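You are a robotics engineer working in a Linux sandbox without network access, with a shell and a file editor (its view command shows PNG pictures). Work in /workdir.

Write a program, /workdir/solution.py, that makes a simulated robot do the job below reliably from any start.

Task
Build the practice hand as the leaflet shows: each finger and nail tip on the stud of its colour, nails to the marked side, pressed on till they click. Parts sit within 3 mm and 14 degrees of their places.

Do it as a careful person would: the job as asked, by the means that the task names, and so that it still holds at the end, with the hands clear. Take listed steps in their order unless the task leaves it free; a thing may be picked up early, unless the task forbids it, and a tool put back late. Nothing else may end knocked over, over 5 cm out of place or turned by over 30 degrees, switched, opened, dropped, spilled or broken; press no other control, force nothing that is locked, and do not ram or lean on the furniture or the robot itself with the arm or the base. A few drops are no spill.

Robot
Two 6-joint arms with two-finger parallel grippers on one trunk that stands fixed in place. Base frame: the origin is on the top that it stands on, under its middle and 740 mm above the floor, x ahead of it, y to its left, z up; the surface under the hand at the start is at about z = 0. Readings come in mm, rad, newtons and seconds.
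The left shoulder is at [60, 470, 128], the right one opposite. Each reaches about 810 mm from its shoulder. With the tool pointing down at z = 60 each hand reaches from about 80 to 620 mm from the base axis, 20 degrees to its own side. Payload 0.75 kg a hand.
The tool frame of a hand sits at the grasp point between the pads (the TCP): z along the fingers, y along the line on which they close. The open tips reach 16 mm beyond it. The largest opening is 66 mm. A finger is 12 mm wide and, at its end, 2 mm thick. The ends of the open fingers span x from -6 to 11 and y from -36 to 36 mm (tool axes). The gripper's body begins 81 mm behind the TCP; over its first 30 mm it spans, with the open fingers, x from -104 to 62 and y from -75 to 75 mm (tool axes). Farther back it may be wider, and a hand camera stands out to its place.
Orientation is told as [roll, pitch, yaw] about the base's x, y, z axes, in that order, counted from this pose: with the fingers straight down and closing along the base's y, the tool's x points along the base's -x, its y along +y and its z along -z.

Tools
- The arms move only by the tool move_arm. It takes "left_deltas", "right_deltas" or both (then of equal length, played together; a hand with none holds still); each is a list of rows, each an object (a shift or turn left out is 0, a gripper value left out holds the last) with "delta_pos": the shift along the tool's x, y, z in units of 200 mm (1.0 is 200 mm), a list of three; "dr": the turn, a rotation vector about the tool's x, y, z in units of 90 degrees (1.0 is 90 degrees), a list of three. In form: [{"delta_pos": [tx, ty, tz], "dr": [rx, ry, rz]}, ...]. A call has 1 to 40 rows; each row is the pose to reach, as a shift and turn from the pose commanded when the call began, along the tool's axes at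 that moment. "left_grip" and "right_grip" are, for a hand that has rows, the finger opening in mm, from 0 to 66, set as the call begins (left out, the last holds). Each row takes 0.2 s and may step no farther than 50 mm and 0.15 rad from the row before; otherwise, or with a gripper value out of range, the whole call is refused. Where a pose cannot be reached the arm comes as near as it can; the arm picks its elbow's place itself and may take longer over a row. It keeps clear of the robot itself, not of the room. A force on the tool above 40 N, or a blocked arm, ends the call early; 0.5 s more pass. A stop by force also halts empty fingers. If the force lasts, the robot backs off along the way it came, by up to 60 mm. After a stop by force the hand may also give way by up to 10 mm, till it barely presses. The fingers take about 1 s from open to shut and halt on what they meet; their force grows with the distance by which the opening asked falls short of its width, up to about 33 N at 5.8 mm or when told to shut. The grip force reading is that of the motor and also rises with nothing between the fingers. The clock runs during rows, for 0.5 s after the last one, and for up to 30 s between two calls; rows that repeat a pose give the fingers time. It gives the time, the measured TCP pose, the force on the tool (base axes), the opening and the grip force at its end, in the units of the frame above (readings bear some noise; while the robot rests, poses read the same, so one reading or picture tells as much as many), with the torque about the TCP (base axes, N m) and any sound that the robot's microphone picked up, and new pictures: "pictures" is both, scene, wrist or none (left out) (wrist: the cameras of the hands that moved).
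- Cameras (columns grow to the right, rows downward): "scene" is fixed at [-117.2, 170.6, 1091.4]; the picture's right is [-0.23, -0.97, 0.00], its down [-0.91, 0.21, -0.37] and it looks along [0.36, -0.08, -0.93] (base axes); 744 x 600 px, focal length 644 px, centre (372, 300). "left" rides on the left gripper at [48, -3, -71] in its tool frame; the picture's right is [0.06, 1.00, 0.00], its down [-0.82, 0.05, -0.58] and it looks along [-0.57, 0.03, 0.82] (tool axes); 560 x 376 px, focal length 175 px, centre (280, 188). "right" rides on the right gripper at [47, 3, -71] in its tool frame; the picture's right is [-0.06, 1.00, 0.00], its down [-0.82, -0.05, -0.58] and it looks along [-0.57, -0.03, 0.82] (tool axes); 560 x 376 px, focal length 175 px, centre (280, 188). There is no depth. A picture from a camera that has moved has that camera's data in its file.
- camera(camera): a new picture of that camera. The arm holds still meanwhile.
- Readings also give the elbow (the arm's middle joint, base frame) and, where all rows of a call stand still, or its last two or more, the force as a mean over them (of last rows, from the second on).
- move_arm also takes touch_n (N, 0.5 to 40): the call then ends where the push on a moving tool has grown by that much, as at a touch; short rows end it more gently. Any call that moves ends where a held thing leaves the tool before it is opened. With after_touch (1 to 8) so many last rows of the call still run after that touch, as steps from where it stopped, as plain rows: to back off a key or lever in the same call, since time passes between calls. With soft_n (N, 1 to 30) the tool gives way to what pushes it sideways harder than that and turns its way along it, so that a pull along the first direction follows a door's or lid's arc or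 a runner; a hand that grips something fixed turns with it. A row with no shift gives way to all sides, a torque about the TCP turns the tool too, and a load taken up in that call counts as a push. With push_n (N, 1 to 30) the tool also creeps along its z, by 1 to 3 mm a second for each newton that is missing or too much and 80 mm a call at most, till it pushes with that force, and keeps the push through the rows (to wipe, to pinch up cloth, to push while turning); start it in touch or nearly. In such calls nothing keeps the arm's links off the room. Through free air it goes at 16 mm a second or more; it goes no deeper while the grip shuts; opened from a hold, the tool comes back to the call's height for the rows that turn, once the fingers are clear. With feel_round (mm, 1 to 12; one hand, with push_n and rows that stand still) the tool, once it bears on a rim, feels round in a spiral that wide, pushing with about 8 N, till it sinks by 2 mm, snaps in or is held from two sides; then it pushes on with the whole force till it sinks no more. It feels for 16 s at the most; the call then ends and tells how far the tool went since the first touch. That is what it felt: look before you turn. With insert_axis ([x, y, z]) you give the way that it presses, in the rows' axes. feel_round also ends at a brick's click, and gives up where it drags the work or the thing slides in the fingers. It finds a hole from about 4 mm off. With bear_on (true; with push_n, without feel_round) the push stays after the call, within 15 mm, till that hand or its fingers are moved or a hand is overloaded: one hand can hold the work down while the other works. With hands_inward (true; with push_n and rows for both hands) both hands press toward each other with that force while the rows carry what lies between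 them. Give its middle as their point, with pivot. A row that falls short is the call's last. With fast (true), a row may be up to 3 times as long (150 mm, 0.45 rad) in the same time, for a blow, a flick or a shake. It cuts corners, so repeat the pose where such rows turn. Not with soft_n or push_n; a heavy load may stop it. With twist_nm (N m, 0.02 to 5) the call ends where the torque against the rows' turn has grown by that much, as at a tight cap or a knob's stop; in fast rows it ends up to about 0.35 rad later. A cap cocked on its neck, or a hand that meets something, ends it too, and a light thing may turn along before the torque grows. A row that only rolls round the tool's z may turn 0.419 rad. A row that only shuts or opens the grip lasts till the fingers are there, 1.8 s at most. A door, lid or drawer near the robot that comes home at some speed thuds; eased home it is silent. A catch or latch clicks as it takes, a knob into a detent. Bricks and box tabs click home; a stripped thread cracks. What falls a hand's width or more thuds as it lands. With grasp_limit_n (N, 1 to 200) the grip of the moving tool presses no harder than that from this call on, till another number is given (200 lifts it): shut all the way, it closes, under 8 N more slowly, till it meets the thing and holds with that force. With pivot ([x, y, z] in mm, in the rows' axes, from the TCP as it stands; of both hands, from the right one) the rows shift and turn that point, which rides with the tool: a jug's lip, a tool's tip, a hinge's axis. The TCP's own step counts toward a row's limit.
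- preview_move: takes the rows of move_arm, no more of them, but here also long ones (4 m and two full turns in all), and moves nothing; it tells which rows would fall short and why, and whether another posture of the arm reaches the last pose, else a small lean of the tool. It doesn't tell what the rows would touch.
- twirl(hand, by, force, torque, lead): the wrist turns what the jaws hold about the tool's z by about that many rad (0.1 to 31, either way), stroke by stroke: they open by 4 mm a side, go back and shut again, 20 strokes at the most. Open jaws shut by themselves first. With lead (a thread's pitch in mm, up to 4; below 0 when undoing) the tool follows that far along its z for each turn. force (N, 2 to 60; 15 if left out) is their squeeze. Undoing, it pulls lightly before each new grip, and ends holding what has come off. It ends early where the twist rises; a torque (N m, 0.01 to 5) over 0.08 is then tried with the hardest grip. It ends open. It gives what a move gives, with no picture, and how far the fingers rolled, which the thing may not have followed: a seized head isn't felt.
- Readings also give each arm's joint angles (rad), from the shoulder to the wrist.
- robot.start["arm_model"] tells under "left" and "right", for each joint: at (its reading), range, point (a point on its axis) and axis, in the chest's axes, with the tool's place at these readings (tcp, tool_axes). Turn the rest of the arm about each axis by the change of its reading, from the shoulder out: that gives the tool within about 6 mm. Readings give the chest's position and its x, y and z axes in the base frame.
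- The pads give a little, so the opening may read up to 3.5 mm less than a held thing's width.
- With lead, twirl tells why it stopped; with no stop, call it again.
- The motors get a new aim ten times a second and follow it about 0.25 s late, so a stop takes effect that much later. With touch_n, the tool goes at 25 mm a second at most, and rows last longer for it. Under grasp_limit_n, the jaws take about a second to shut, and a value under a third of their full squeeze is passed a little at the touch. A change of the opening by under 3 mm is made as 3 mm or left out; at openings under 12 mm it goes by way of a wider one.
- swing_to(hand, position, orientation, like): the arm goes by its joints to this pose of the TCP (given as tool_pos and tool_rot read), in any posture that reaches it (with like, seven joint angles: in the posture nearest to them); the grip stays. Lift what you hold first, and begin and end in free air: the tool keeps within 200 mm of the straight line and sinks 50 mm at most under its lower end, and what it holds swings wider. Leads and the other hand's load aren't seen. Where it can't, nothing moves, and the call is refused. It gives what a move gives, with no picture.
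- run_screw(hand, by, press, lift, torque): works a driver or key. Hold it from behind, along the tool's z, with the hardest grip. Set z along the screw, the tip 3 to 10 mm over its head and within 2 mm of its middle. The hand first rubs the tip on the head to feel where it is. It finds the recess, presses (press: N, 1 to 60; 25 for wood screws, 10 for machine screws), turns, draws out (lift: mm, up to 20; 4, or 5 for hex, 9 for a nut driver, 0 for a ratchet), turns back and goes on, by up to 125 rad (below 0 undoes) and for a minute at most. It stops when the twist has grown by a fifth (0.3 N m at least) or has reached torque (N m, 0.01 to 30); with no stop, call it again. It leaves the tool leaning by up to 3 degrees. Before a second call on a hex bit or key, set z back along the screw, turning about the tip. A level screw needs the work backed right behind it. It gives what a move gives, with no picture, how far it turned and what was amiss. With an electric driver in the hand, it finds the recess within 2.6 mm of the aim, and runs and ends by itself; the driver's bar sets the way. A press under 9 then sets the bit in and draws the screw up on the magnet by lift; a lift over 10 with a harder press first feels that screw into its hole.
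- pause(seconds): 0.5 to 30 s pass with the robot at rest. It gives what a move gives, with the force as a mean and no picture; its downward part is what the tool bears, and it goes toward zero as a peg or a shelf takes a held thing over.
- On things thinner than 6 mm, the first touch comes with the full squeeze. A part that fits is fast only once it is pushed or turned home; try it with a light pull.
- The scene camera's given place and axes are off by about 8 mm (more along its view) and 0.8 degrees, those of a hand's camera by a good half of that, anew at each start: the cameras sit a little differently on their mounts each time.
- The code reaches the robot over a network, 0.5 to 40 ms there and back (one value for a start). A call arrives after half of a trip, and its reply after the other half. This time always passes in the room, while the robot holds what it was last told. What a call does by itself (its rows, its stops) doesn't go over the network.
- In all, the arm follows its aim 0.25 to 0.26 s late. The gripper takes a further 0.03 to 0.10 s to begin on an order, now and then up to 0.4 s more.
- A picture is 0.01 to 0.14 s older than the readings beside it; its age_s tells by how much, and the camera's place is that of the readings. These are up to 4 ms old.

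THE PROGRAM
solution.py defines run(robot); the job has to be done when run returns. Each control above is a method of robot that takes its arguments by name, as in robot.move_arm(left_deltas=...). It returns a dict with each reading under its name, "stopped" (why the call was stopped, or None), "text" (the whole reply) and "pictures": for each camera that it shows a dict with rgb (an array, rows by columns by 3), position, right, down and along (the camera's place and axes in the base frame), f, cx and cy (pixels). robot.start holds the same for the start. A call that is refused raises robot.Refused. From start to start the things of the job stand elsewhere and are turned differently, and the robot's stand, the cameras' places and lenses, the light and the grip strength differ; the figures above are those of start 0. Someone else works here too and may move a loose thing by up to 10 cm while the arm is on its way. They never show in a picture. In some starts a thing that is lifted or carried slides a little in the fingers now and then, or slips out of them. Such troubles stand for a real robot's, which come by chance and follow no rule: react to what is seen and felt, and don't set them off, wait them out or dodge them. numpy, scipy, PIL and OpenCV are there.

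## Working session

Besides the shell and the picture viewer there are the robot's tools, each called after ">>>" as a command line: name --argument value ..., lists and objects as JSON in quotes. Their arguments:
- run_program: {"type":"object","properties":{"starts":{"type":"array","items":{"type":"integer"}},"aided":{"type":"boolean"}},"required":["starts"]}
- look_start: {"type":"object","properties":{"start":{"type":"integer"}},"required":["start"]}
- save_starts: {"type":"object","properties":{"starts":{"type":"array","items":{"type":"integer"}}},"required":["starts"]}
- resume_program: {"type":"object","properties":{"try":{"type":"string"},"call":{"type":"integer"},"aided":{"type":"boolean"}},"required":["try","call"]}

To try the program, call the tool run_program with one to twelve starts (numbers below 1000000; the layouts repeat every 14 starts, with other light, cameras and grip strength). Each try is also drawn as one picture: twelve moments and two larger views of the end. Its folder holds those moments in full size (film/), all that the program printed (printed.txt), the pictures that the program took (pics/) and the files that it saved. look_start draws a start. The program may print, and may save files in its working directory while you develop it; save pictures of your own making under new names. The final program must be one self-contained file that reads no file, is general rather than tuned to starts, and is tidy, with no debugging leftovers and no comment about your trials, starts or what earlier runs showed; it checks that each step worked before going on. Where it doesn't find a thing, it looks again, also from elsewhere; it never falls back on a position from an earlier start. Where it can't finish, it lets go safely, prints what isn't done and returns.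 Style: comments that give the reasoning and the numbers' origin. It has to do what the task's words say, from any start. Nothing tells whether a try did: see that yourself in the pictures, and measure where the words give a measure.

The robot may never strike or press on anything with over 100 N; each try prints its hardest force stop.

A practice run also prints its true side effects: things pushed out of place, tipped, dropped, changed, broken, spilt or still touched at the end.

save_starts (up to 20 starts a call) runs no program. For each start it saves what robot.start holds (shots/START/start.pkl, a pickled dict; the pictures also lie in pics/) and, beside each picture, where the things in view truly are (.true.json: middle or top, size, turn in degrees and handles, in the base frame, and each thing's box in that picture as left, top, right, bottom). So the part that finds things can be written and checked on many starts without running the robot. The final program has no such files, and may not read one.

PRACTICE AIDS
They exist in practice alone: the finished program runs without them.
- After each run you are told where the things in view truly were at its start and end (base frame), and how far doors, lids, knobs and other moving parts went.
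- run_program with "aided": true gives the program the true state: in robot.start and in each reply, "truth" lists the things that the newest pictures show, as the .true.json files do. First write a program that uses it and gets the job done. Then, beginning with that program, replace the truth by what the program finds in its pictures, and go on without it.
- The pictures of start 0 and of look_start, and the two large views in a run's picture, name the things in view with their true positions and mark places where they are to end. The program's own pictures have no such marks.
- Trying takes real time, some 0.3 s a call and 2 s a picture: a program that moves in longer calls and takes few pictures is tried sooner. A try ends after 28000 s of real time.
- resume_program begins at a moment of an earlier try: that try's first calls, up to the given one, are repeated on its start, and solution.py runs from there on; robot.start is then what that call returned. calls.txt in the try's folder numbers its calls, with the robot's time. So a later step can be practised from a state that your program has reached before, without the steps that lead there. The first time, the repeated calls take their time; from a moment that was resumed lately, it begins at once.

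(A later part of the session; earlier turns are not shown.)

```bash
cd /workdir && cat src/c_shapes.py
```

```text
# --------------------------------------------------------------------------------------
# What the things look like, and fitting their shapes to pictures
# --------------------------------------------------------------------------------------

# Seen from NEUTRAL, each colour's chroma lies in a fan: its direction and half its width
# in degrees, and how far out it begins (wood is yellowish, the table greenish).
NEUTRAL = np.array([0.17, 0.0], np.float32)
COLOURS = {"red": (-3, 25, 0.24), "yellow": (270, 16, 0.38), "green": (215, 28, 0.2),
           "blue": (105, 26, 0.18), "purple": (57, 21, 0.18)}
PAINT, SKIN = (255, 255), (0, 255)  # the two layers of a drawing: coloured, and there at all


def ramp(value, low, high):
    return np.clip((value - low) / (high - low), 0, 1)


def mask(view, name):
    """How surely each pixel shows the named colour, or skin, from 0 to 1."""
    if name not in view.masks:
        if name == "skin":
            red, blue = view.chroma[..., 0], view.chroma[..., 1]
            sure = ramp(red, 0.08, 0.18) * ramp(blue + 0.2 * red, -0.11, -0.05)
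        else:
            hue, fan, onset = COLOURS[name]
            along, across = np.moveaxis((view.chroma - NEUTRAL) @ turn(hue * DEG * UP)[:2, :2], -1, 0)
            sure = ramp(along, onset, onset + 0.3) * ramp(np.tan(fan * DEG) * along - abs(across), -0.06, 0)
        view.masks[name] = (sure * ramp(view.brightness, 18, 32)).astype(np.float32)
    return view.masks[name]


# A gripper finger's cross-sections: tool z, from x, to x, and its inner and outer face
# counted from half the opening. Measured by showing one hand to the other's camera.
JAW = np.array([[16.2, -1.6, 8.6, 0, 2], [0, -7, 14, 1, 10.5], [-30, -26, 22, 3, 26.5],
                [-42, -30, 29, 4, 30], [-52, -22, 21, 4.5, 30], [-71, -21, 20, 5, 30]])


def clear_of_hand(view):
    """1 where the picture shows the world, 0 where it shows the hand's own fingers."""
    if "clear" not in view.masks:
        view.masks["clear"] = np.ones(view.size[::-1], np.float32)
        for side in (1, -1):
            hide(view, place(view.tool, [[x, side * (view.opening / 2 + y), z]
                                         for z, *rest in JAW[:5] for x in rest[:2] for y in rest[2:]]))
    return view.masks["clear"]


def hide(view, corners):
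    """Leaves out of a view a thing with these corners, and what lies behind it."""
    hull = cv2.convexHull(view.project(corners).astype(np.int32))
    cv2.fillConvexPoly(clear_of_hand(view), hull, 0)
    cv2.polylines(clear_of_hand(view), [hull], True, 0, 4)


class Shape:
    """Convex pieces, each (corners, layer values, anchor); the nearest anchor is drawn last."""

    def __init__(self, pieces, colours):
        self.pieces, self.colours = pieces, set(colours)
        self.corners = np.concatenate([corners for corners, _, _ in pieces])
        self.ends = np.cumsum([0] + [len(corners) for corners, _, _ in pieces])
        self.anchors = np.array([anchor for _, _, anchor in pieces], float)
        self.middle = (self.corners.min(0) + self.corners.max(0)) / 2
        self.reach = np.linalg.norm(self.corners - self.middle, axis=1).max()

    def moved(self, matrix):
        return Shape([(place(matrix, corners), values, place(matrix, anchor))
                      for corners, values, anchor in self.pieces], self.colours)

    def __add__(self, other):
        return Shape(self.pieces + other.pieces, self.colours | other.colours)


def turned(profile, values, flat=np.inf):
    """A piece turned about z from (radius, height) pairs, cut off beyond y = flat."""
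    angles = np.arange(20) * np.pi / 10
    corners = np.concatenate([np.c_[radius * np.cos(angles), np.minimum(radius * np.sin(angles), flat),
                                    np.full(20, height)] for radius, height in profile])
    return corners, values, corners[:, 2].mean() * UP


# All sizes were fitted to close pictures. Each thing's z runs up its axis from its foot,
# and its -y is the nail side. Finger and nail tip: (radius, length), in the leaflet's order.
FINGERS = {"red": (10, 40), "yellow": (8.5, 54), "green": (9, 63), "blue": (8.5, 58), "purple": (7.5, 44)}
NAILS = {"red": (9, 42), "yellow": (8, 38), "green": (8.5, 40), "blue": (8, 37), "purple": (7, 35)}
COLLARS = {"red": (-66, 0, 70), "yellow": (-35.25, 0, 104), "green": (-11.75, 0, 104),
           "blue": (11.75, 0, 104), "purple": (35.25, 0, 104)}
STUD_HEIGHT, BAND_HEIGHT, KNUCKLE = 10.0, 11.0, 0.565  # the knuckle as a share of the body


def stud(foot):
    """The D-shaped stud; its flat faces away from the nail side."""
    corners, values, anchor = turned([(3.4, foot), (3.4, foot + 8.5)], PAINT, 1.5)
    return np.concatenate([corners, turned([(2.4, foot + STUD_HEIGHT)], PAINT, 0.5)[0]]), values, anchor


def finger_shape(colour):
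    radius, length = FINGERS[colour]
    top = length - STUD_HEIGHT
    body = [(radius - 0.6, BAND_HEIGHT), (radius - 0.4, KNUCKLE * top), (radius - 1.2, top)]
    return Shape([turned([(radius - 0.6, 0), body[0]], PAINT), turned(body, SKIN), stud(top)], [colour])


def nail_shape(colour):
    """A domed tip, and a pointed shell on its nail side, drawn as four strips."""
    radius, length = NAILS[colour]
    rise = 1.1 * radius
    dome = [((radius - 1) * np.cos(a), length - 12.5 - rise + rise * np.sin(a)) for a in (0, 0.5, 0.9, 1.3)]
    pieces = [turned([(radius - 1, 0)] + dome, SKIN)]
    heights = np.r_[5.4, 11.4 + (length - 11.4) * np.array([0, 0.45, 0.78, 1])]
    widths, flare = np.array([31, 51, 49, 37, 5]) * DEG, 0.67 * (heights / length) ** 2
    for low in (-1, -0.5, 0, 0.5):
        corners = np.concatenate([
            np.c_[out * np.sin(share * widths), -out * np.cos(share * widths) - flare, heights]
            for share in (low, low + 0.5) for out in (radius - 0.45, radius + 0.25)])
        pieces.append((corners, PAINT, corners.mean(0) * [1, 1, 0] + pieces[0][2]))
    return Shape(pieces, [colour])


def stand_shape():
    """The palm's top with its five coloured collars and studs."""
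    rim = [(-47, 0), (-42, 7), (-42, -7), (0, 12), (0, -12), (42, 7), (42, -7), (47, 0)]
    shape = Shape([(np.array([(x, y, z) for x, y in rim for z in (85.0, 103)]), SKIN, 80 * UP)], [])
    for colour, collar in COLLARS.items():
        disc = turned([(FINGERS[colour][0] - 0.7, z) for z in (-0.3, 0)], PAINT)
        shape += Shape([disc, stud(0)], [colour]).moved(pose(collar))
    return shape


class Window:
    """The part of a picture round a point, as a camera aimed straight at it would see it."""

    def __init__(self, view, middle, reach, colours, skin_weight, cover):
        self.eye, self.distance = view.eye, np.linalg.norm(middle - view.eye)
        self.scale = min(1.5, 1.4 * view.focal / self.distance)  # pixels per mm at that point
        along = unit(middle - view.eye)
        right = unit(np.cross(view.camera[:3, 1], along))
        self.axes = np.stack([right, np.cross(along, right), along], 1)
        self.half = int(reach * self.scale)
        grid = (np.mgrid[:2 * self.half, :2 * self.half][::-1].transpose(1, 2, 0) - self.half) / self.scale
        self.pixels = view.project(middle + grid @ self.axes[:, :2].T)
        self.uncovered = 1.0
        if cover is not None:
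            # A thing that lies lower than the boards' tops is hidden where those are seen.
            beyond = cover(view.on_plane(self.pixels, BOARD_TOP))
            self.uncovered = ramp(beyond, -0.5, 0.5).astype(np.float32)[..., None]
        paint = np.max([sample(mask(view, colour), self.pixels) for colour in colours], 0)
        skin = sample(mask(view, "skin"), self.pixels)
        # From afar, a small thing's colours are paled by those round it.
        paling = np.float32(ramp(self.distance, 120, 300))
        paint, skin = np.minimum(paint * (1 + 2 * paling), 1), np.minimum(skin * (1 + 0.5 * paling), 1)
        # Where paint meets skin the blend is neither; the closing fills that seam.
        whole = cv2.morphologyEx(np.minimum(paint + skin, 1), cv2.MORPH_CLOSE, self.square(3))
        self.seen = np.dstack([paint, whole])
        inside = (abs(self.pixels - view.size / 2) < view.size / 2 - 1).all(-1)
        # Paper, the palm and glossy wood pass for skin too: patches wider than any part.
        wide = cv2.morphologyEx(cv2.blur(skin, self.square(3).shape), cv2.MORPH_OPEN, self.square(23))
        self.known = (np.dstack([np.ones_like(wide), 1 - ramp(wide, 0.1, 0.6)])
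                      * (sample(clear_of_hand(view), self.pixels) * inside)[..., None])
        # Far pictures tell less: their pixels are coarser and the arm's errors count more.
        self.trust = min(100 / self.distance, 1.3)
        self.weights = np.float32([1, skin_weight]) * np.float32(self.trust / self.scale)
        self.view = view  #dbg

    def square(self, side):
        return np.ones([2 * int(side * self.scale / 2) + 1] * 2, np.uint8)

    def draw(self, shape, matrix):
        local = (place(matrix, shape.corners) - self.eye) @ self.axes
        flat = local[:, :2] / np.maximum(local[:, 2:], 5) * self.distance * self.scale + self.half
        flat = (flat * 16).astype(np.int32)
        image = np.zeros((2 * self.half, 2 * self.half, 3), np.uint8)
        for i in np.argsort(-np.linalg.norm(place(matrix, shape.anchors) - self.eye, axis=1)):
            hull = cv2.convexHull(flat[shape.ends[i]:shape.ends[i + 1]])
            cv2.fillConvexPoly(image, hull, shape.pieces[i][1], cv2.LINE_AA, 4)
        return image[..., :2] * np.float32(1 / 255) * self.uncovered

    def weighted(self, layers, blur):
        """Blurred by so many mm, thinned out to match and weighted, as a vector."""
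        sigma = max(blur * self.scale, 0.8)
        step = max(int(sigma), 1)
        small = cv2.resize(layers * self.known, None, fx=1 / step, fy=1 / step, interpolation=cv2.INTER_AREA)
        return (cv2.GaussianBlur(small, (0, 0), sigma / step) * (self.weights * step)).ravel()


class Match:
    """Compares a shape with the pictures round its rough pose, or just round a focus:
    (point, radius)."""

    def __init__(self, views, shape, near, slack=12, skin_weight=0.6, cover=None, focus=None):
        middle, reach = focus or (place(near, shape.middle), shape.reach + slack)
        self.shape, self.cache = shape, {}
        self.windows = [Window(view, middle, reach, shape.colours, skin_weight, cover) for view in views]

    def seen(self, blur):
        if blur not in self.cache:
            self.cache[blur] = np.concatenate([w.weighted(w.seen, blur) for w in self.windows])
        return self.cache[blur]

    def drawn(self, matrix, blur):
        return np.concatenate([w.weighted(w.draw(self.shape, matrix), blur) for w in self.windows])

    def rate(self, matrix, blur=1.0):
        """The area (mm^2 a picture) that the shape explains at that pose, and a score:
        1 where the pictures bear out all of the shape, 0 where they bear out half."""
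        drawn = self.drawn(matrix, blur)
        gain = 2 * drawn @ self.seen(blur) - drawn @ drawn
        return gain / sum(w.trust ** 2 for w in self.windows), gain / (drawn @ drawn + 10)

    def refine(self, matrix, frame, spread, blurs=(3, 3, 1.5, 1.5, 0.7, 0.7, 0.7)):
        """Gauss-Newton. The pose may shift along and turn about the frame's axes; spread
        tells how far each of the six is likely to be off (0 holds it)."""
        spread = np.array(spread, float)
        free, offsets = np.flatnonzero(spread), np.zeros(6)
        inner = inverse(frame) @ matrix
        # The slopes are taken over steps that move the shape's corners by about half a mm.
        squares = (place(inner, self.shape.corners) ** 2).mean(0)
        half_mm = 0.5 / np.r_[1, 1, 1, np.sqrt(squares.sum() - squares)]

        def posed(numbers):
            return frame @ pose(numbers[:3], turn(numbers[3:])) @ inner

        for blur in blurs:
            steps = np.diag(half_mm) * max(blur, 1)
            drawn = self.drawn(posed(offsets), blur)
            slopes = np.array([(self.drawn(posed(offsets + steps[i]), blur) - drawn) / steps[i, i]
                               for i in free])
            prior = 1.8 / spread[free] ** 2
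            offsets[free] += np.linalg.solve(slopes @ slopes.T + np.diag(prior),
                                             slopes @ (self.seen(blur) - drawn) - prior * offsets[free])
        return posed(offsets)
```

```bash
cd /workdir && cat src/d_finding.py
```

```text
# --------------------------------------------------------------------------------------
# Finding the things
# --------------------------------------------------------------------------------------

HOLE_FLOOR, HOLE_RADIUS = 15.0, 11.0
STAND_RADIUS, STAND_FOOT = 62.0, 12.0
LEAFLET_HALF, LEAFLET_HEIGHT, LEAFLET_SLOPE = 210.0, 265.0, 0.51  # an A3 sheet leaning back

Fit = collections.namedtuple("Fit", "pose area score")
Sighting = collections.namedtuple("Sighting", "part middle fit")
FAINT = 0.1  # a score below this means that the thing is not there


class Part:
    """A finger or a nail tip, and what is known of its place."""

    def __init__(self, colour, is_nail):
        self.colour, self.is_nail = colour, is_nail
        self.name = f"{colour} {'nail tip' if is_nail else 'finger'}"
        self.radius, self.length = (NAILS if is_nail else FINGERS)[colour]
        self.shape = (nail_shape if is_nail else finger_shape)(colour)
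        self.middle = self.length / 2 * UP
        self.paint = np.array([0, -0.6 * self.radius, self.length / 2] if is_nail else [0, 0, BAND_HEIGHT / 2])
        self.seat = pose(COLLARS[colour] + is_nail * (FINGERS[colour][1] - STUD_HEIGHT) * UP)
        self.pose = None  # while it is loose on the table or a board, and has been found
        self.mounted, self.failures, self.ruled_out = False, 0, []

    def laid_flat(self, matrix, level):
        """That pose brought to rest on a level surface. A nail tip sinks forward by 9 degrees
        with its shell on top, and with its shell below it is propped up by 4."""
        shell_up = -matrix[2, 1] * self.is_nail
        dip = np.interp(shell_up, (-1, 0, 0.8), (-4, 0, 9)) * DEG + np.arcsin(matrix[2, 2])
        axes = turn(dip * unit(np.cross(UP, matrix[:3, 2]))) @ matrix[:3, :3]
        middle = np.r_[place(matrix, self.middle)[:2], level + self.radius - 0.3 - 1.2 * shell_up]
        return pose(middle - axes @ self.middle, axes)

    def upright(self, matrix=None):
        return (self.pose if matrix is None else matrix)[2, 2] > np.cos(25 * DEG)


def visible(view, points):
    """Which points fall into the picture, beside the hand's fingers; and their pixels."""
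    pixels = view.project(points)
    ahead = (points - view.eye) @ view.camera[:3, 2] > 20
    inside = (abs(pixels - view.size / 2) < view.size / 2 - 4).all(-1)
    return ahead * inside * sample(clear_of_hand(view), pixels), pixels


def best_views(views, point, count=4):
    """The nearest views that show a point and its surroundings."""
    around = point + 16 * np.array([X, -X, Y, -Y])
    showing = [view for view in views if visible(view, around)[0].min() > 0.5]
    return sorted(showing, key=lambda view: np.linalg.norm(view.eye - point))[:count]


def mosaic(views, points, layers):
    """At a grid of points, the mean of the layers (a function of the view) over all views."""
    total, weights = 0.0, 1e-3
    for view in views:
        seen, pixels = visible(view, points)
        weight = (seen * (200 / np.linalg.norm(points - view.eye, axis=-1)).clip(0, 1) ** 2)[..., None]
        total, weights = total + weight * sample(layers(view), pixels), weights + weight
    return total / weights


def paint_layers(view):
    """The five colours' masks, blurred so that views a few mm apart still agree."""
    if "paints" not in view.masks:
        view.masks["paints"] = np.dstack([cv2.GaussianBlur(mask(view, c), (0, 0), 1.5) for c in COLOURS])
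    return view.masks["paints"]


# The part of the table that is searched, as a grid with rows along x and columns along y.
GRID_STEP, GRID_CORNER = 3.0, np.array([-99.0, -480.0])
GRID = np.dstack([*(np.mgrid[:215, :321] * GRID_STEP + GRID_CORNER[:, None, None]), np.zeros((215, 321))])


def on_grid(image, points):
    """Values of an image of GRID at (n, m, 2 or 3) points."""
    return sample(image, (points[..., 1::-1] - GRID_CORNER[::-1]) / GRID_STEP + 0.5)


def flat_poses(xs, ys, yaws):
    x, y, yaw = (axis.ravel() for axis in np.meshgrid(xs, ys, yaws))
    return about_axis(2, yaw, np.c_[x, y, 0 * x])


def find_leaflet(views):
    """The pose of the middle of the leaflet's lower edge; its x points away from the robot.

    The sheet is where no table shows, with table to be seen before and beside it.
    """
    def table(view):
        near = 1 - ramp(np.linalg.norm(cv2.blur(view.chroma, (3, 3)), axis=2), 0.05, 0.1)
        return np.dstack([near, near]).astype(np.float32)

    poses = flat_poses(np.arange(240, 480, 8), np.arange(-200, 201, 10), np.arange(-27, 28, 3) * DEG)
    along, total = np.linspace(-1, 1, 15) * (LEAFLET_HALF - 10), 0
    for height in (0, 40):
        image = mosaic(views, GRID + height * UP, table)[..., 0].astype(np.float32)
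        back = LEAFLET_SLOPE * height
        inside = [(back + depth, y, 0) for y in along for depth in ((5, 15, 30) if height == 0 else (0,))]
        outside = [(back, side * (LEAFLET_HALF + gap), 0) for side in (1, -1) for gap in (8, 16, 24, 32)]
        outside += [(-depth, y, 0) for y in along for depth in (5, 15)] if height == 0 else []
        for points, sign in ((inside, -1), (outside, 1)):
            total = total + sign * (on_grid(image, place(poses, points)) - 0.4).sum(1)
    return poses[np.argmax(total)]


class Scene:
    """Where everything is believed to be."""

    def __init__(self):
        self.parts = [Part(colour, is_nail) for is_nail in (False, True) for colour in COLOURS]
        self.boards, self.stand, self.leaflet, self.parts_unknown = {}, None, None, False
        self.first_boards = {}  # where they stood before any was slid aside

    def loose(self):
        return [part for part in self.parts if part.pose is not None]

    def holes(self):
        return np.concatenate([place(board, np.c_[BOARD_HOLES, [HOLE_FLOOR] * 5])
                               for board in self.boards.values()])

    def beyond_boards(self, points):
        """How far points lie outside the nearest board's outline; below 0 on a board."""
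        return np.min([(abs(place(inverse(board), points)[..., :2]) - BOARD_HALF).max(-1)
                       for board in self.boards.values()], 0)

    def surface(self, points):
        """The height of what a part would rest on at these points."""
        height = np.where(self.beyond_boards(points) < 0, BOARD_TOP, 0.0)
        on_stand = np.linalg.norm((points - self.stand[:3, 3])[..., :2], axis=-1) < STAND_RADIUS
        return np.where(on_stand, STAND_FOOT, height)

    def built_shape(self):
        """The stand with the parts that are on it, in the stand's frame."""
        return sum((part.shape.moved(part.seat) for part in self.parts if part.mounted), stand_shape())

    def fit_stand(self, views, near, spread=6.0):
        """Fits the stand from a rough pose, by its colours alone."""
        match = Match(views, self.built_shape(), near, skin_weight=0)
        fitted = match.refine(near, near, [spread, spread, 2, 0, 0, spread / 50])
        return Fit(fitted, *match.rate(fitted))

    def fit_seat(self, part, views):
        """A part's seat, fitted by its own stud alone, since a finger has some play."""
        stud_middle = place(self.stand @ part.seat, STUD_HEIGHT / 2 * UP)
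        match = Match(views, self.built_shape(), self.stand, skin_weight=0, focus=(stud_middle, 14))
        return match.refine(self.stand, self.stand, [1.5, 1.5, 0, 0, 0, 0], (1.5, 0.7, 0.7)) @ part.seat

    def find_stand(self, views):
        """The stand's pose, from the row of five colours at the height of its studs."""
        poses = flat_poses(np.arange(40, 400, 4), np.arange(-170, 171, 4), [0.0])
        images = {z: mosaic(views, GRID + (z + 4) * UP, paint_layers).astype(np.float32)
                  for z in {collar[2] for collar in COLLARS.values()}}
        images = [np.sqrt(images[z][..., i]) for i, (_, _, z) in enumerate(COLLARS.values())]
        trials = []
        for yaw in np.arange(0, 360, 5) * DEG:
            studs = place(poses @ flat_pose(0, 0, yaw), list(COLLARS.values()))
            votes = sum(on_grid(image, studs[:, i:i + 1]) for i, image in enumerate(images))
            trials.append((votes.max(), poses[votes.argmax()] @ flat_pose(0, 0, yaw)))
        rough = max(trials, key=lambda trial: trial[0])[1]
        return self.fit_stand(best_views(views, rough[:3, 3] + 105 * UP) or views, rough).pose

    def standing_pose(self, part, spot, yaw):
        """Upright with its paint at that spot, or in the hole that is there."""
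        foot = spot - turn(yaw * UP) @ part.paint
        holes = self.holes()
        gaps = np.linalg.norm((holes - foot)[:, :2], axis=1)
        return flat_pose(*foot[:2], yaw, HOLE_FLOOR if gaps.min() < 8 else self.surface(foot))

    def lying_pose(self, part, spot, direction, roll):
        """Lying with its paint at that spot; an end that reaches over a board is propped up."""
        axes = turn(direction * UP) @ turn(np.pi / 2 * Y) @ turn(roll * UP)
        foot = spot - axes @ part.paint
        flat = part.laid_flat(pose(foot, axes), self.surface(foot + axes @ part.middle))
        ends = self.surface(place(flat, np.outer((2, part.length - 2), UP)))
        rise = np.arctan2(ends[1] - ends[0], part.length)
        middle = np.r_[place(flat, part.middle)[:2], ends.mean() + part.radius]
        propped = pose(middle, turn(rise * np.cross(axes[:, 2], UP)) @ axes) @ pose(-part.middle)
        return flat, propped if rise else None

    def match(self, part, views, near):
        """Compares a part near that pose with views, as far as the boards let it be seen."""
        shape = part.shape
        if part.upright(near) and abs(near[2, 3] - HOLE_FLOOR) < 2:
            shape = Shape([(np.maximum(corners, [-99, -99, 3.5]), *rest) for corners, *rest in shape.pieces],
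                          shape.colours)
        low = place(near, shape.corners)[:, 2].max() < BOARD_TOP + 3
        return Match(views, shape, near, slack=10, cover=self.beyond_boards if low else None)

    def fit_part(self, part, views, near, spread=4.0):
        """Fits a part from a rough pose."""
        views = best_views(views, place(near, part.middle))
        if not views:
            return Fit(near, 0.0, -1.0)
        # An upright part is held to its surface; a lying one may lean on a board's edge.
        free = [spread, spread, 0.3, 0, 0] if part.upright(near) else [spread] * 3 + [0.2, 0.2]
        match = self.match(part, views, near)
        fitted = match.refine(near, near @ pose(part.middle), free + [0.7 * part.is_nail])
        middle = place(fitted, part.middle)
        level = 0.0 if middle[2] < BOARD_TOP + 2 else self.surface(middle)
        if not part.upright(near) and middle[2] < level + part.radius + 4:
            flat, across = part.laid_flat(fitted, level), unit(np.cross(UP, fitted[:3, 2]))
            frame = pose(place(flat, part.middle), np.c_[across, np.cross(flat[:3, 2], across), flat[:3, 2]])
            fitted = part.laid_flat(match.refine(flat, frame, [spread, 0, spread, 0, 0.2, 0.7 * part.is_nail],
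                                                 (1.5, 1.5, 0.7, 0.7)), level)
        area, score = match.rate(fitted)
        # One view alone is easily matched by a wrong pose.
        return Fit(fitted, area * min(len(views) / 2, 1), score)

    def fit_level(self, part, view):
        """Fits a part to a single view, which can only tell how it has slid on its surface."""
        match = self.match(part, [view], part.pose)
        fitted = match.refine(part.pose, pose(place(part.pose, part.middle)), [3, 3, 0, 0, 0, 0.1 * (not part.upright())])
        return Fit(fitted, *match.rate(fitted))

    def fit_at(self, part, views, spot):
        """Tries every way in which a part can rest with its paint at a spot."""
        views, fits = best_views(views, spot), [Fit(None, 0.0, -1.0)]
        if views:
            turns = np.arange(4 if part.is_nail else 1) * np.pi / 2
            standing = [self.standing_pose(part, spot, yaw + step) for yaw in turns for step in (0, np.pi / 4)]
            lying, propped = zip(*(self.lying_pose(part, spot, direction, roll)
                                   for direction in np.arange(16) * np.pi / 8 for roll in turns))
            cover = self.beyond_boards if self.beyond_boards(spot) > 0 else None
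            for trials, count, cover in ((standing, 1, None), (lying, 3, cover), (propped, 1, None)):
                match = Match(views, part.shape, pose(spot - part.shape.middle), part.length / 2 + 5, cover=cover)
                rated = sorted(((match.rate(trial, 3), trial) for trial in trials if trial is not None),
                               key=lambda pair: -pair[0][0])
                fits += [self.fit_part(part, views, trial) for (_, score), trial in rated[:count] if score > -0.2]
        return max(fits, key=lambda fit: fit.area)

    def paint_spots(self, views, around):
        """{colour: the likeliest spots of that colour, just above the table or the boards}."""
        floor = GRID + self.surface(GRID)[..., None] * UP
        votes = np.max([mosaic(views, floor + height * UP, paint_layers) for height in (8, 22, 36, 50)], 0)
        # The leaflet's drawings have the same colours.
        sheet = place(inverse(self.leaflet), GRID)
        votes[(sheet[..., 0] > -8) & (abs(sheet[..., 1]) < LEAFLET_HALF + 5)] = 0
        for solid in BASE_DRUMS.values():
            votes[solid.distance(GRID + 40 * UP) < -12] = 0
        if around is not None:
            votes[np.linalg.norm(GRID - around, axis=-1) > 140] = 0
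        spots = {}
        for colour, image in zip(COLOURS, np.moveaxis(votes.astype(np.float32), -1, 0)):
            image = cv2.GaussianBlur(image, (0, 0), 1)
            peaks = (image == cv2.dilate(image, np.ones((11, 11), np.uint8))) & (image > 0.02)
            spots[colour] = (floor[peaks] + 12 * UP)[np.argsort(-image[peaks])[:4]]
        return spots

    def find_parts(self, views, wanted, least, around=None):
        """Searches the table, or just round a point, for parts. One that is not seen with
        at least that score gets no pose."""
        for view in views:  # the stand has the same colours
            hide(view, place(self.stand, self.built_shape().corners))
        spots, found = self.paint_spots(views, around), []
        for part in wanted:
            fits = [self.fit_at(part, views, spot) for spot in spots[part.colour]]
            fits += [] if part.pose is None else [self.fit_part(part, views, part.pose)]
            found += [Sighting(part, place(fit.pose, part.middle), fit) for fit in fits if fit.score > least]
            part.pose = None

        def doubtful(one):
            """Something else is known to be there, or a closer look has found nothing there."""
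            rivals = [other.middle for other in found
                      if other.part.colour != one.part.colour and other.fit.area > one.fit.area]
            rivals += [place(other.pose, other.middle) for other in self.loose()]
            return any(np.linalg.norm(point - one.middle) < 12 for point in rivals + one.part.ruled_out)

        found = [one for one in found if not doubtful(one)]
        # A nail tip's shape fits inside a finger, so the two of a colour are chosen together.
        for colour in COLOURS:
            own = [one for one in found if one.part.colour == colour]
            choices = [[one] for one in own] + [
                [a, b] for a, b in itertools.combinations(own, 2)
                if a.part is not b.part and np.linalg.norm(a.middle - b.middle) > 28]
            for part, _, fit in max(choices, key=lambda choice: sum(one.fit.area for one in choice), default=[]):
                part.pose = self.fit_part(part, views, fit.pose).pose
                part.score = fit.score  #dbg

    def fit_boards(self, views, slack):
        """Fits the boards anew, to those edges that lie within so many mm of their outlines."""
        outlines = outlines_in(views)
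        for share in (1, 1 / 3, 1 / 9, 1 / 27):
            gate, near = max(share * slack, 4), []
            for view, side, pixels in outlines:
                ranges = np.linalg.norm(view.on_plane(pixels, BOARD_TOP) - view.eye, axis=1)
                misses = ranges * abs(outline_distance(view.local_rays(pixels), view.camera, self.boards[side]))
                near.append((view, side, pixels[(misses < gate) & (ranges < 450)]))
            self.boards, _ = fit_outlines([outline for outline in near if len(outline[2]) > 10], self.boards,
                                          max(share * slack / 3, 0.8), firmness=150 / slack)

    def fit_neighbours(self, part, views):
        for other in self.loose():
            if other is not part and np.linalg.norm((other.pose - part.pose)[:3, 3]) < 110:
                fit = self.fit_part(other, views, other.pose)
                if fit.score > 0.5:
                    other.pose = fit.pose

    def crease_votes(self, part, view):
        """Round an upright finger, from above 0 where this view shows the knuckle's dark
        creases to below 0 where it shows plain skin. They mark the nail side."""
        outward = np.c_[np.cos(AROUND), np.sin(AROUND), 0 * AROUND]
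        knuckle = place(self.fit_level(part, view).pose, KNUCKLE * (part.length - STUD_HEIGHT) * UP)
        heights = np.arange(-4.6, 7.5, 0.4)
        seen, pixels = visible(view, knuckle + (part.radius - 0.3) * outward + heights[:, None, None] * UP)
        weights = ramp(outward @ heading(bearing(view.eye - knuckle)), 0.3, 0.6) * seen.min(0)
        shade, depths = np.log(sample(view.rgb.astype(np.float32).mean(2), pixels) + 5), []
        # Up each strip of skin, three lines 2.6 mm apart are fitted beside an even change of
        # shade. Blurred as they are here, real ones come out about 0.2 deep.
        for middle in np.arange(-0.9, 1.9, 0.3):
            lines = np.exp(-0.5 * ((heights[:, None] - middle - [-2.6, 0, 2.6]) / 0.7) ** 2).sum(1)
            depths.append(np.linalg.pinv(np.c_[-lines, heights, np.ones_like(heights)])[0] @ shade)
        depth = max(depths, key=lambda depth: np.maximum(depth, 0) ** 2 @ weights)
        return np.clip(depth / 0.1 - 1, -1, 1) * weights


AROUND, CREASE_SPAN = np.arange(-180, 180, 2) * DEG, 37 * DEG


def nail_side(votes):
    """The bearing at which creases best fit the votes, or else where they could still be
    hidden; and the share of them that has been seen."""
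    apart = abs(wrap(AROUND[:, None] - AROUND))
    band = ramp(CREASE_SPAN - apart, -5 * DEG, 5 * DEG)
    shares = band @ votes / band[0].sum()
    best = np.argmax(shares + 0.05 * np.cos(apart) @ np.minimum(votes, 0) / len(votes))
    return AROUND[best], shares[best]


def stud_edges():
    """The edges of a finger's stud, in short pieces: their middles, their runs, and the way
    that they face. Radius 4, flat at 2.4 and a chamfer of 1.2 by 1 were fitted to pictures."""
    angles = (np.arange(40) + 0.5) * np.pi / 20
    outward = np.c_[np.cos(angles), np.sin(angles), 0 * angles]
    rings = [np.minimum(radius * outward + height * UP, [99, flat, 99])
             for radius, flat, height in ((4, 2.4, 0), (4, 2.4, 8.8), (2.8, 1.2, 9.8))]
    side = np.where(rings[0][:, 1:2] >= 2.4, Y, outward)
    edges = [(ring, (np.roll(ring, -1, 0) - np.roll(ring, 1, 0)) / 2, facing)
             for ring, facing in zip(rings, (side, side + 1.2 * UP, 0 * side + UP))]
    rises = np.arange(0.5, 8.8, 0.6)[:, None] * UP
    edges += [(rises + [x, 2.4, 0], 0 * rises + 0.6 * UP, 0 * rises + [x, 3.6, 0]) for x in (3.2, -3.2)]
    return [np.concatenate(column) for column in zip(*edges)]


def stud_turn(view, top):
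    """By how much a held finger is turned about its axis from the pose of its top.

    The glossy stud mirrors its surroundings, so it is fitted by its edges, not its colour.
    """
    turns, (middles, runs, facings) = np.arange(-45, 46, 3) * DEG, stud_edges()
    tops = top @ about_axis(2, turns, 0)
    points = place(tops, middles)
    shown = ((place(tops, middles + facings) - points) * (view.eye - points)).sum(-1) > 0
    pixels = view.project(points)
    across = (view.project(place(tops, middles + runs)) - pixels)[..., ::-1] * [1, -1]
    lengths = np.linalg.norm(across, axis=-1)
    across *= 0.9 / lengths[..., None]
    image, scores = np.log(cv2.GaussianBlur(view.rgb.astype(np.float32), (0, 0), 0.5) + 12), []
    for shift in itertools.product(range(-4, 5), repeat=2):
        step = np.linalg.norm(sample(image, pixels + shift + across) - sample(image, pixels + shift - across), axis=-1)
        scores.append(((np.minimum(step, 0.8) - 0.2) * lengths * shown).sum(1))
    # The mean over the good fits; a small turn is likelier than a large one.
    scores = np.max(scores, 0) - 0.5 * (turns / (15 * DEG)) ** 2
    return np.average(turns, weights=np.exp(scores - scores.max()))


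def fit_held(part, view, held):
    """Fits a part's pose in the tool's frame: it can slide along the pads, swivel and spin."""
    axis = held[:3, 2]
    pinch = pose(held[:3, 3] + axis * (axis @ (PINCH - held[:3, 3])), np.c_[np.cross(Y, axis), Y, axis])
    match = Match([view], part.shape, view.tool @ held, slack=10, skin_weight=0.4)
    match.windows[0].known[..., 0] = 1  # the camera looks in between the jaws, which hide none of the paint
    fitted = match.refine(view.tool @ held, view.tool @ pinch, [1.5, 0.3, 1.5, 0, 0.07, 0.15 * part.is_nail])
    top = fitted @ pose((part.length - STUD_HEIGHT) * UP)
    if not part.is_nail and unit(view.eye - top[:3, 3]) @ top[:3, 2] > 0.4:
        fitted = fitted @ flat_pose(0, 0, stud_turn(view, top))
    return Fit(inverse(view.tool) @ fitted, *match.rate(fitted))
```

```bash
cd /workdir && cat src/e_room.py src/f_arm.py
```

```text
# --------------------------------------------------------------------------------------
# Keeping clear of things
# --------------------------------------------------------------------------------------

PINCH = np.array([3.5, 0.0, 13.0])  # in the tool's frame: mid-pad, 3 mm short of the tips


def box_surface(low, high, pitch=13.0):
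    """Points on the faces of a box."""
    axes = [np.linspace(a, b, int(np.ceil((b - a) / pitch)) + 1) for a, b in zip(low, high)]
    points = np.stack(np.meshgrid(*axes), -1).reshape(-1, 3)
    return points[((points == low) | (points == high)).any(1)]


# The gripper's rail, its small camera and its large camera, in the tool's frame.
BODY_POINTS = np.concatenate([box_surface((-20, -75, -95), (20, 75, -71)),
                              box_surface((43, -11, -105), (62, 11, -71)),
                              box_surface((-112, -22, -137), (-60, 22, -95))])
# Balls (x, y, z, radius) that cover the gripper's housing, the forearm and the upper arm.
HOUSING_BALLS = np.array([(0, 0, z, 42) for z in (-125, -150, -175, -200)], float)
FOREARM_BALLS = np.array([(x, 0, 0, 38) for x in range(60, 300, 40)], float)
UPPER_ARM_BALLS = np.array([(x, y, z, 15) for y in (-27, 27)
                            for x, z in ((0, 150), (0, 200), (0, 250), (0, 305), (60, 305))], float)


def hand_balls():
    """Balls that cover the shut gripper, and the way that each goes as it opens (-1, 0, 1)."""
    points = [np.c_[BODY_POINTS, np.zeros(len(BODY_POINTS))]]
    for z in (16.2, 12, 8, 4, 0, -6, -12, -18, -24, -30, -36, -42, -52, -62):
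        low, high, inner, outer = (np.interp(-z, -JAW[:, 0], column) for column in JAW.T[1:])
        ring = box_surface((low, inner, z), (high, outer, z), 8.0)
        ring = ring[np.isin(ring[:, 0], (low, high)) | np.isin(ring[:, 1], (inner, outer))]
        points += [np.c_[ring * [1, side, 1], np.full(len(ring), side)] for side in (1, -1)]
    points, sides = np.split(np.concatenate(points), [3], axis=1)
    # Far from the tips the gripper's place is less sure: by 4 % of the way.
    slack = 0.04 * np.maximum(np.linalg.norm(points - PINCH, axis=1) - 45, 0)
    return np.concatenate([np.c_[points, slack], HOUSING_BALLS]), np.r_[sides[:, 0], [0] * len(HOUSING_BALLS)]


HAND_BALLS, HAND_SIDES = hand_balls()


def part_balls(part):
    """Balls along a part's axis that cover it."""
    heights = np.linspace(part.radius - 1, part.length - part.radius + 2, 7)
    return np.c_[0 * heights, 0 * heights, heights, np.full(7, part.radius)]


class Solid:
    """A box, or with one half width a round rod along z, and the gap to be kept from it."""

    def __init__(self, frame, half_widths, heights, gap):
        self.frame = frame @ pose(np.mean(heights) * UP)
        self.half, self.gap = np.r_[half_widths, np.ptp(heights) / 2], gap
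        self.reach = abs(self.frame[:3, :3]) @ (self.half if len(self.half) == 3 else self.half[[0, 0, 1]])

    def distance(self, points):
        local = abs((points - self.frame[:3, 3]) @ self.frame[:3, :3])
        if len(self.half) == 2:
            local = np.stack([np.hypot(local[..., 0], local[..., 1]), local[..., 2]], -1)
        beyond = local - self.half
        return np.linalg.norm(np.maximum(beyond, 0), axis=-1) + np.minimum(beyond.max(-1), 0)

    def crowding(self, points, radii):
        """For (n, m, 3) balls, n numbers: 0 where the gap is kept, and 1 at a touch."""
        return np.maximum(1 - (self.distance(points) - radii).min(1) / self.gap, 0) ** 2


def fixed_solids():
    """The table and the robot's own fixed parts, and the wall with a sill on its right."""
    solids = [Solid(pose(), (2000, 2000), (-100, 0), 1.5),
              Solid(pose(), (48,), (0, 105), 15),
              Solid(pose(100 * UP, turn(-16.5 * DEG * Y)), (24,), (0, 500), 15),
              Solid(pose(-695 * Y), (2000, 100), (0, 1000), 12),
              Solid(pose((-160, -652, 0)), (200, 100), (260, 320), 8)]
    for shoulder in SHOULDER.values():
        foot = pose(shoulder * [1, 1, 0])
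        solids += [Solid(foot, (98,), (0, 25), 8), Solid(foot, (60,), (0, 165), 12)]
    return solids


# The robot itself keeps the hand, as its motors read it, out of this drum (from preview_move).
BASE_DRUMS = {hand: Solid(pose(shoulder * [1, 1, 0]), (108,), (0, 86), 10) for hand, shoulder in SHOULDER.items()}


def part_solids(part, matrix, gap):
    top = part.length - (0 if part.is_nail else STUD_HEIGHT)
    return [Solid(matrix, (part.radius - 0.5,), (0, top), gap),
            Solid(matrix, (3.4,), (0, part.length), gap / 2)][:1 if part.is_nail else 2]


class Room:
    """All that an arm could run into, as now known, but for the part or the board (told by
    its side) that it is to handle."""

    def __init__(self, scene, but=None):
        self.solids = fixed_solids()
        if scene.stand is None:
            # Before the first look: anything on the table, and the leaflet at its nearest.
            self.solids += [Solid(pose(200 * X), (300, 400), (0, 140), 20),
                            Solid(pose(360 * X, turn(27 * DEG * Y)), (75, 350), (-50, 290), 20)]
            return
        sheet = scene.leaflet @ pose(rotation=turn(np.arctan(LEAFLET_SLOPE) * Y)) @ pose(70 * X)
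        self.solids += [Solid(sheet, (75, LEAFLET_HALF + 5), (-60, 300), 15),
                        Solid(scene.stand, (STAND_RADIUS,), (0, STAND_FOOT), 5),
                        Solid(scene.stand @ pose(-14 * X), (62, 22), (0, 69), 5),
                        Solid(scene.stand, (47, 13), (69, 104), 4)]
        self.solids += [Solid(board, BOARD_HALF, (0, BOARD_TOP), 3.5)
                        for side, board in scene.boards.items() if side != but]
        if scene.parts_unknown:
            self.solids.append(Solid(pose(200 * X), (300, 400), (0, 80), 8))
        for part in scene.parts:
            seat = scene.stand @ part.seat
            if part.mounted:
                self.solids += part_solids(part, seat, 3)
            elif not part.is_nail and part is not but:
                self.solids.append(Solid(seat, (3.4,), (0, STUD_HEIGHT), 4))
            if part.pose is not None and part is not but:
                self.solids += part_solids(part, part.pose, 6)

    def crowding(self, points, radii):
        total, radii = np.zeros(len(points)), np.broadcast_to(radii, points.shape[1])
        low, high = points.min(0) - radii[:, None], points.max(0) + radii[:, None]
        for solid in self.solids:
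            middle, reach = solid.frame[:3, 3], solid.reach + solid.gap
            near = ((middle + reach > low) & (middle - reach < high)).all(1)
            if near.any():
                total += solid.crowding(points[:, near], radii[near])
        return total

    def free_space(self, points):
        """The distance from points to the nearest thing other than the table."""
        return np.min([solid.distance(points) for solid in self.solids[1:]], 0)

    def arm_crowding(self, calibration, joints, opening, load=np.zeros((0, 4)), berth=0.0):
        """The crowding of an arm at (n, 6) joints; load is further balls in the tool's frame."""
        _, fore, _, tool = calibration.frames(joints)
        upper, _, _, as_read = link_frames(calibration.hand, joints)  # the wall was measured so
        hand = HAND_BALLS[:, :3] + np.multiply.outer(opening / 2 * np.ones(len(joints)), HAND_SIDES)[..., None] * Y
        links = np.concatenate([place(fore, FOREARM_BALLS[:, :3]), place(upper, UPPER_ARM_BALLS[:, :3])], 1)
        link_radii = np.r_[FOREARM_BALLS[:, 3], UPPER_ARM_BALLS[:, 3]]
        points = np.concatenate([place(tool, hand), place(tool, load[:, :3]), links], 1)
        radii = np.r_[HAND_BALLS[:, 3] + berth, load[:, 3] + berth, link_radii]
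        # The gripper's body against its own forearm and upper arm.
        gaps = np.linalg.norm(place(tool, BODY_POINTS[::3])[:, :, None] - links[:, None], axis=-1) - link_radii
        own = np.maximum(1 - gaps.min((1, 2)) / 15, 0) ** 2
        return self.crowding(points, radii) + own + BASE_DRUMS[calibration.hand].crowding(place(as_read, hand), 0)


# The joints' working ranges: short of their ends, of a stretched elbow and of a straight
# wrist, where the arm might turn its forearm over.
WORKING_LOW = np.array([-2.9, -1.5, -1.0, -2.3, 0.3, -2.95])
WORKING_HIGH = np.array([2.9, 1.15, 1.45, 2.3, 2.12, 2.95])


def strain(joints):
    """A cost for nearing the working ranges' ends; infinite beyond them."""
    room = np.minimum(joints - WORKING_LOW, WORKING_HIGH - joints)
    cost = (np.maximum(1 - room / 0.3, 0) ** 2).sum(-1)
    return np.where((room > 0).all(-1), cost, np.inf)


def cheapest(costs, crowding):
    """The index with the least sum of cost and weighted crowding (or None), and that sum.

    Crowding is slow to reckon, so it is asked for in batches, from the lowest cost up.
    """
    order = np.argsort(costs)[:np.isfinite(costs).sum()]
    best, least = None, np.inf
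    for start in range(0, len(order), 40):
        batch = order[start:start + 40]
        if costs[batch[0]] >= least:
            break
        crowded = crowding(batch)
        totals = np.where(crowded < 1, costs[batch] + 8 * crowded, np.inf)
        if totals.min() < least:
            best, least = batch[totals.argmin()], totals.min()
    return best, least


# --------------------------------------------------------------------------------------
# Moving an arm
# --------------------------------------------------------------------------------------

class Setback(Exception):
    """A step did not work; the text says what was seen or felt."""


def rows_between(start, end, length, angle):
    """How many rows of at most that length and angle lead from one pose to another."""
    step = inverse(start) @ end
    return int(max(np.linalg.norm(step[:3, 3]) / length, np.linalg.norm(turn_vector(step)) / angle)) + 1


class Arm:
    """One arm. It steers by its joints, since that is where its sag and friction arise."""

    # A joint only starts to move once its aim leads it by this much (from small test steps).
    FRICTION = np.array([5, 10, 10, 3, 3, 5]) * 1e-3

    def __init__(self, robot, hand):
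        self.robot, self.hand, self.reply = robot, hand, robot.start
        mount = inverse(read_tool(robot.start, hand)) @ read_camera(robot.start["pictures"][hand])
        self.calibration = Calibration(hand, mount)
        # Rows count from the commanded pose, which is never reported; it is kept track of
        # here, and is only a guess at first and after a stop.
        self.aim, self.aim_known = read_tool(robot.start, hand), False
        self.lead, self.clicked = np.zeros(6), False
        self.held, self.load = None, np.zeros((0, 4))  # a held part's pose and balls, in the tool's frame

    @property
    def joints(self):
        return solve_joints(self.hand, read_tool(self.reply, self.hand))

    @property
    def tool(self):
        return self.calibration.tool(self.joints)

    @property
    def opening(self):
        return self.reply[self.hand + "_grip_width"]

    def sag(self, joints):
        """By how much the aim must lead shoulder and elbow to bear the arm's weight."""
        wrist = link_frames(self.hand, joints)[2][..., :3, 3] - SHOULDER[self.hand]
        out = np.hypot(wrist[..., 0], wrist[..., 1])[..., None]
        return (np.array([0, 4, -9, 0, 0, 0]) - out * np.array([0, 0.054, 0, 0, 0, 0])) * 1e-3

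    def note(self, reply):
        self.reply = reply
        self.clicked |= any(sound in str(reply.get("heard")) for sound in ("snap", "click"))

    def send(self, aims, grip=None, **options):
        """One call of move_arm through these commanded poses."""
        steps = []
        for start, end in zip([self.aim, *aims], aims):
            count = rows_between(start, end, 45, 0.14)
            steps += [inverse(self.aim) @ blend(start, end, (i + 1) / count) for i in range(count)]
        options[self.hand + "_deltas"] = [
            {"delta_pos": (step[:3, 3] / 200).tolist(), "dr": (turn_vector(step) / (np.pi / 2)).tolist()}
            for step in steps]
        if grip is not None:
            options[self.hand + "_grip"] = float(np.clip(grip, 0, 66))
        try:
            self.note(self.robot.move_arm(**options))
        except self.robot.Refused as refusal:
            raise Setback(f"the {self.hand} arm refused: {refusal}") from refusal
        self.aim = aims[-1]
        stopped = self.reply["stopped"] or ("fell short" if "out of reach" in self.reply["text"] else None)
        if stopped or "push_n" in options:
            self.aim, self.aim_known, self.lead = read_tool(self.reply, self.hand), False, np.zeros(6)
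        note_call(self, options)  #dbg
        if stopped and "push_n" not in options:
            raise Setback(f"the {self.hand} arm {stopped}")

    def take_aim(self):
        """Makes the commanded pose known again, by a swing to where the hand is."""
        if not self.aim_known:
            aim = link_frames(self.hand, self.joints + self.sag(self.joints))[3]
            angles = Rotation.from_matrix(aim[:3, :3] @ POINTING_DOWN).as_euler("xyz")
            try:
                self.note(self.robot.swing_to(hand=self.hand, position=aim[:3, 3].tolist(),
                                              orientation=angles.tolist(),
                                              like=list(self.reply[self.hand + "_joint angles"])))
                self.aim, self.aim_known, self.lead = aim, True, np.zeros(6)
                note_call(self, {self.hand + '_deltas': []})  #dbg
            except self.robot.Refused as refusal:
                print(f"The {self.hand} arm goes on from its measured pose: {refusal}")

    def follow(self, path, **options):
        """Takes the joints through a path, one row a point, with sag and friction made up for."""
        aims, before = [], self.joints
        for joints in path:
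            moving = abs(joints - before) > 0.0015
            self.lead = np.where(moving, 0.8 * self.FRICTION * np.sign(joints - before), self.lead)
            before = np.where(moving, joints, before)
            aims.append(link_frames(self.hand, joints + self.sag(joints) + self.lead)[3])
        # Rows are told from the call's first pose, so one call must turn less than half round.
        for start in range(0, len(aims), 20):
            self.send(aims[start:start + 20], **options)

    def line(self, goal, step=15.0, **options):
        """Moves the tool straight to a pose, by rows of at most that length."""
        start = self.tool
        count = rows_between(start, goal, step, 0.08)
        path = self.calibration.joints(np.array([blend(start, goal, (i + 1) / count) for i in range(count)]))
        if not np.isfinite(path).all() or abs(np.diff([self.joints, *path], axis=0)).max() > 0.6:
            raise Setback(f"the {self.hand} arm cannot reach")
        self.follow(path, **options)

    def settle(self, goal, point=PINCH, tolerance=0.8):
        """Corrects what friction has left, till a point of the tool is that near its place."""
        joints = self.calibration.joints(goal)
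        for _ in range(4):
            miss, error = np.linalg.norm(place(self.tool, point) - place(goal, point)), joints - self.joints
            if miss < tolerance and abs(error).max() < 0.012:
                break
            # A joint that fell short is pushed on; one that overshot has to be turned round.
            lead = np.where(error * self.lead > 0, self.lead + error, 0.7 * self.FRICTION * np.sign(error))
            self.lead = np.where(abs(error) > 0.0012, lead.clip(-0.035, 0.035), self.lead)
            self.send([link_frames(self.hand, joints + self.sag(joints) + self.lead)[3]])

    def grip(self, opening, squeeze=200):
        self.send([self.aim], grip=opening, grasp_limit_n=squeeze)

    def hold(self, part, held):
        balls = part_balls(part)
        self.held, self.load = held, np.c_[place(held, balls[:, :3]), balls[:, 3]]

    def release(self, opening):
        self.held, self.load = None, self.load[:0]
        self.grip(opening)

    def look(self):
        self.send([self.aim], pictures="wrist")
        return View(self.calibration, self.reply)

    def between(self, start, end):
        """Joints from one posture to the next, in steps that a row allows (50 mm, 0.15 rad)."""
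        shares = np.linspace(0, 1, 21)[:, None]
        tools = link_frames(self.hand, start + shares * (end - start))[3]
        shift = np.linalg.norm(np.diff(tools[:, :3, 3], axis=0), axis=1).max()
        spin = (Rotation.from_matrix(tools[1:, :3, :3]) * Rotation.from_matrix(tools[:-1, :3, :3]).inv())
        count = int(20 * max(shift / 30, spin.magnitude().max() / 0.11)) + 1
        return start + np.linspace(0, 1, count + 1)[1:, None] * (end - start)

    def travel(self, goal, room, grip=None):
        """Goes to a tool pose by the joints, first rising and last sinking as far as is needed."""
        self.take_aim()
        ends = [self.joints, self.calibration.joints(goal)]
        opening = max(self.opening, grip or 0)

        def raised(joints, height):
            """Higher up, or drawn in as well where the arm is too short for that."""
            tool = self.calibration.tool(joints)
            inward = unit((SHOULDER[self.hand] - tool[:3, 3]) * [1, 1, 0])
            trials = self.calibration.joints(np.array([shifted(tool, height * (UP + share * inward))
                                                       for share in (0, 0.3, 0.6, -0.3, -0.6)]))
            return trials[np.isfinite(strain(trials)) & (abs(trials - joints).max(1) < 1.2)][:1]

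        routes = [[ends[1]]]
        for rise, sink in itertools.product((0, 50, 110, 170), repeat=2):
            first, last = (list(raised(joints, height)) if height else []
                           for joints, height in zip(ends, (rise, sink)))
            # Some routes pass a posture well clear of the wall and the arm's own base.
            middle = np.r_[np.mean(ends, 0)[0], -0.1, -0.1, 0, 1.6, np.mean(ends, 0)[5]]
            routes += [first + last + [ends[1]]] + [first + [middle] + last + [ends[1]]] * (rise == sink)
        # Each corner is repeated, because the arm follows late and would cut it.
        paths = [np.concatenate([[*self.between(a, b), b] for a, b in zip([ends[0]] + route, route)])
                 for route in routes]
        best, least = None, np.inf
        for path in sorted(paths, key=len):
            if len(path) < least:
                cost = len(path) + 15 * room.arm_crowding(self.calibration, path, opening, self.load, 12).sum()
                best, least = (path, cost) if cost < least else (best, least)
        crowding = room.arm_crowding(self.calibration, np.array([ends[0], *best]), opening, self.load)
        if crowding.max() > max(1.0, crowding[0] + 0.2):
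            raise Setback(f"the {self.hand} arm finds no clear way")
        self.follow(best, grip=grip)
```

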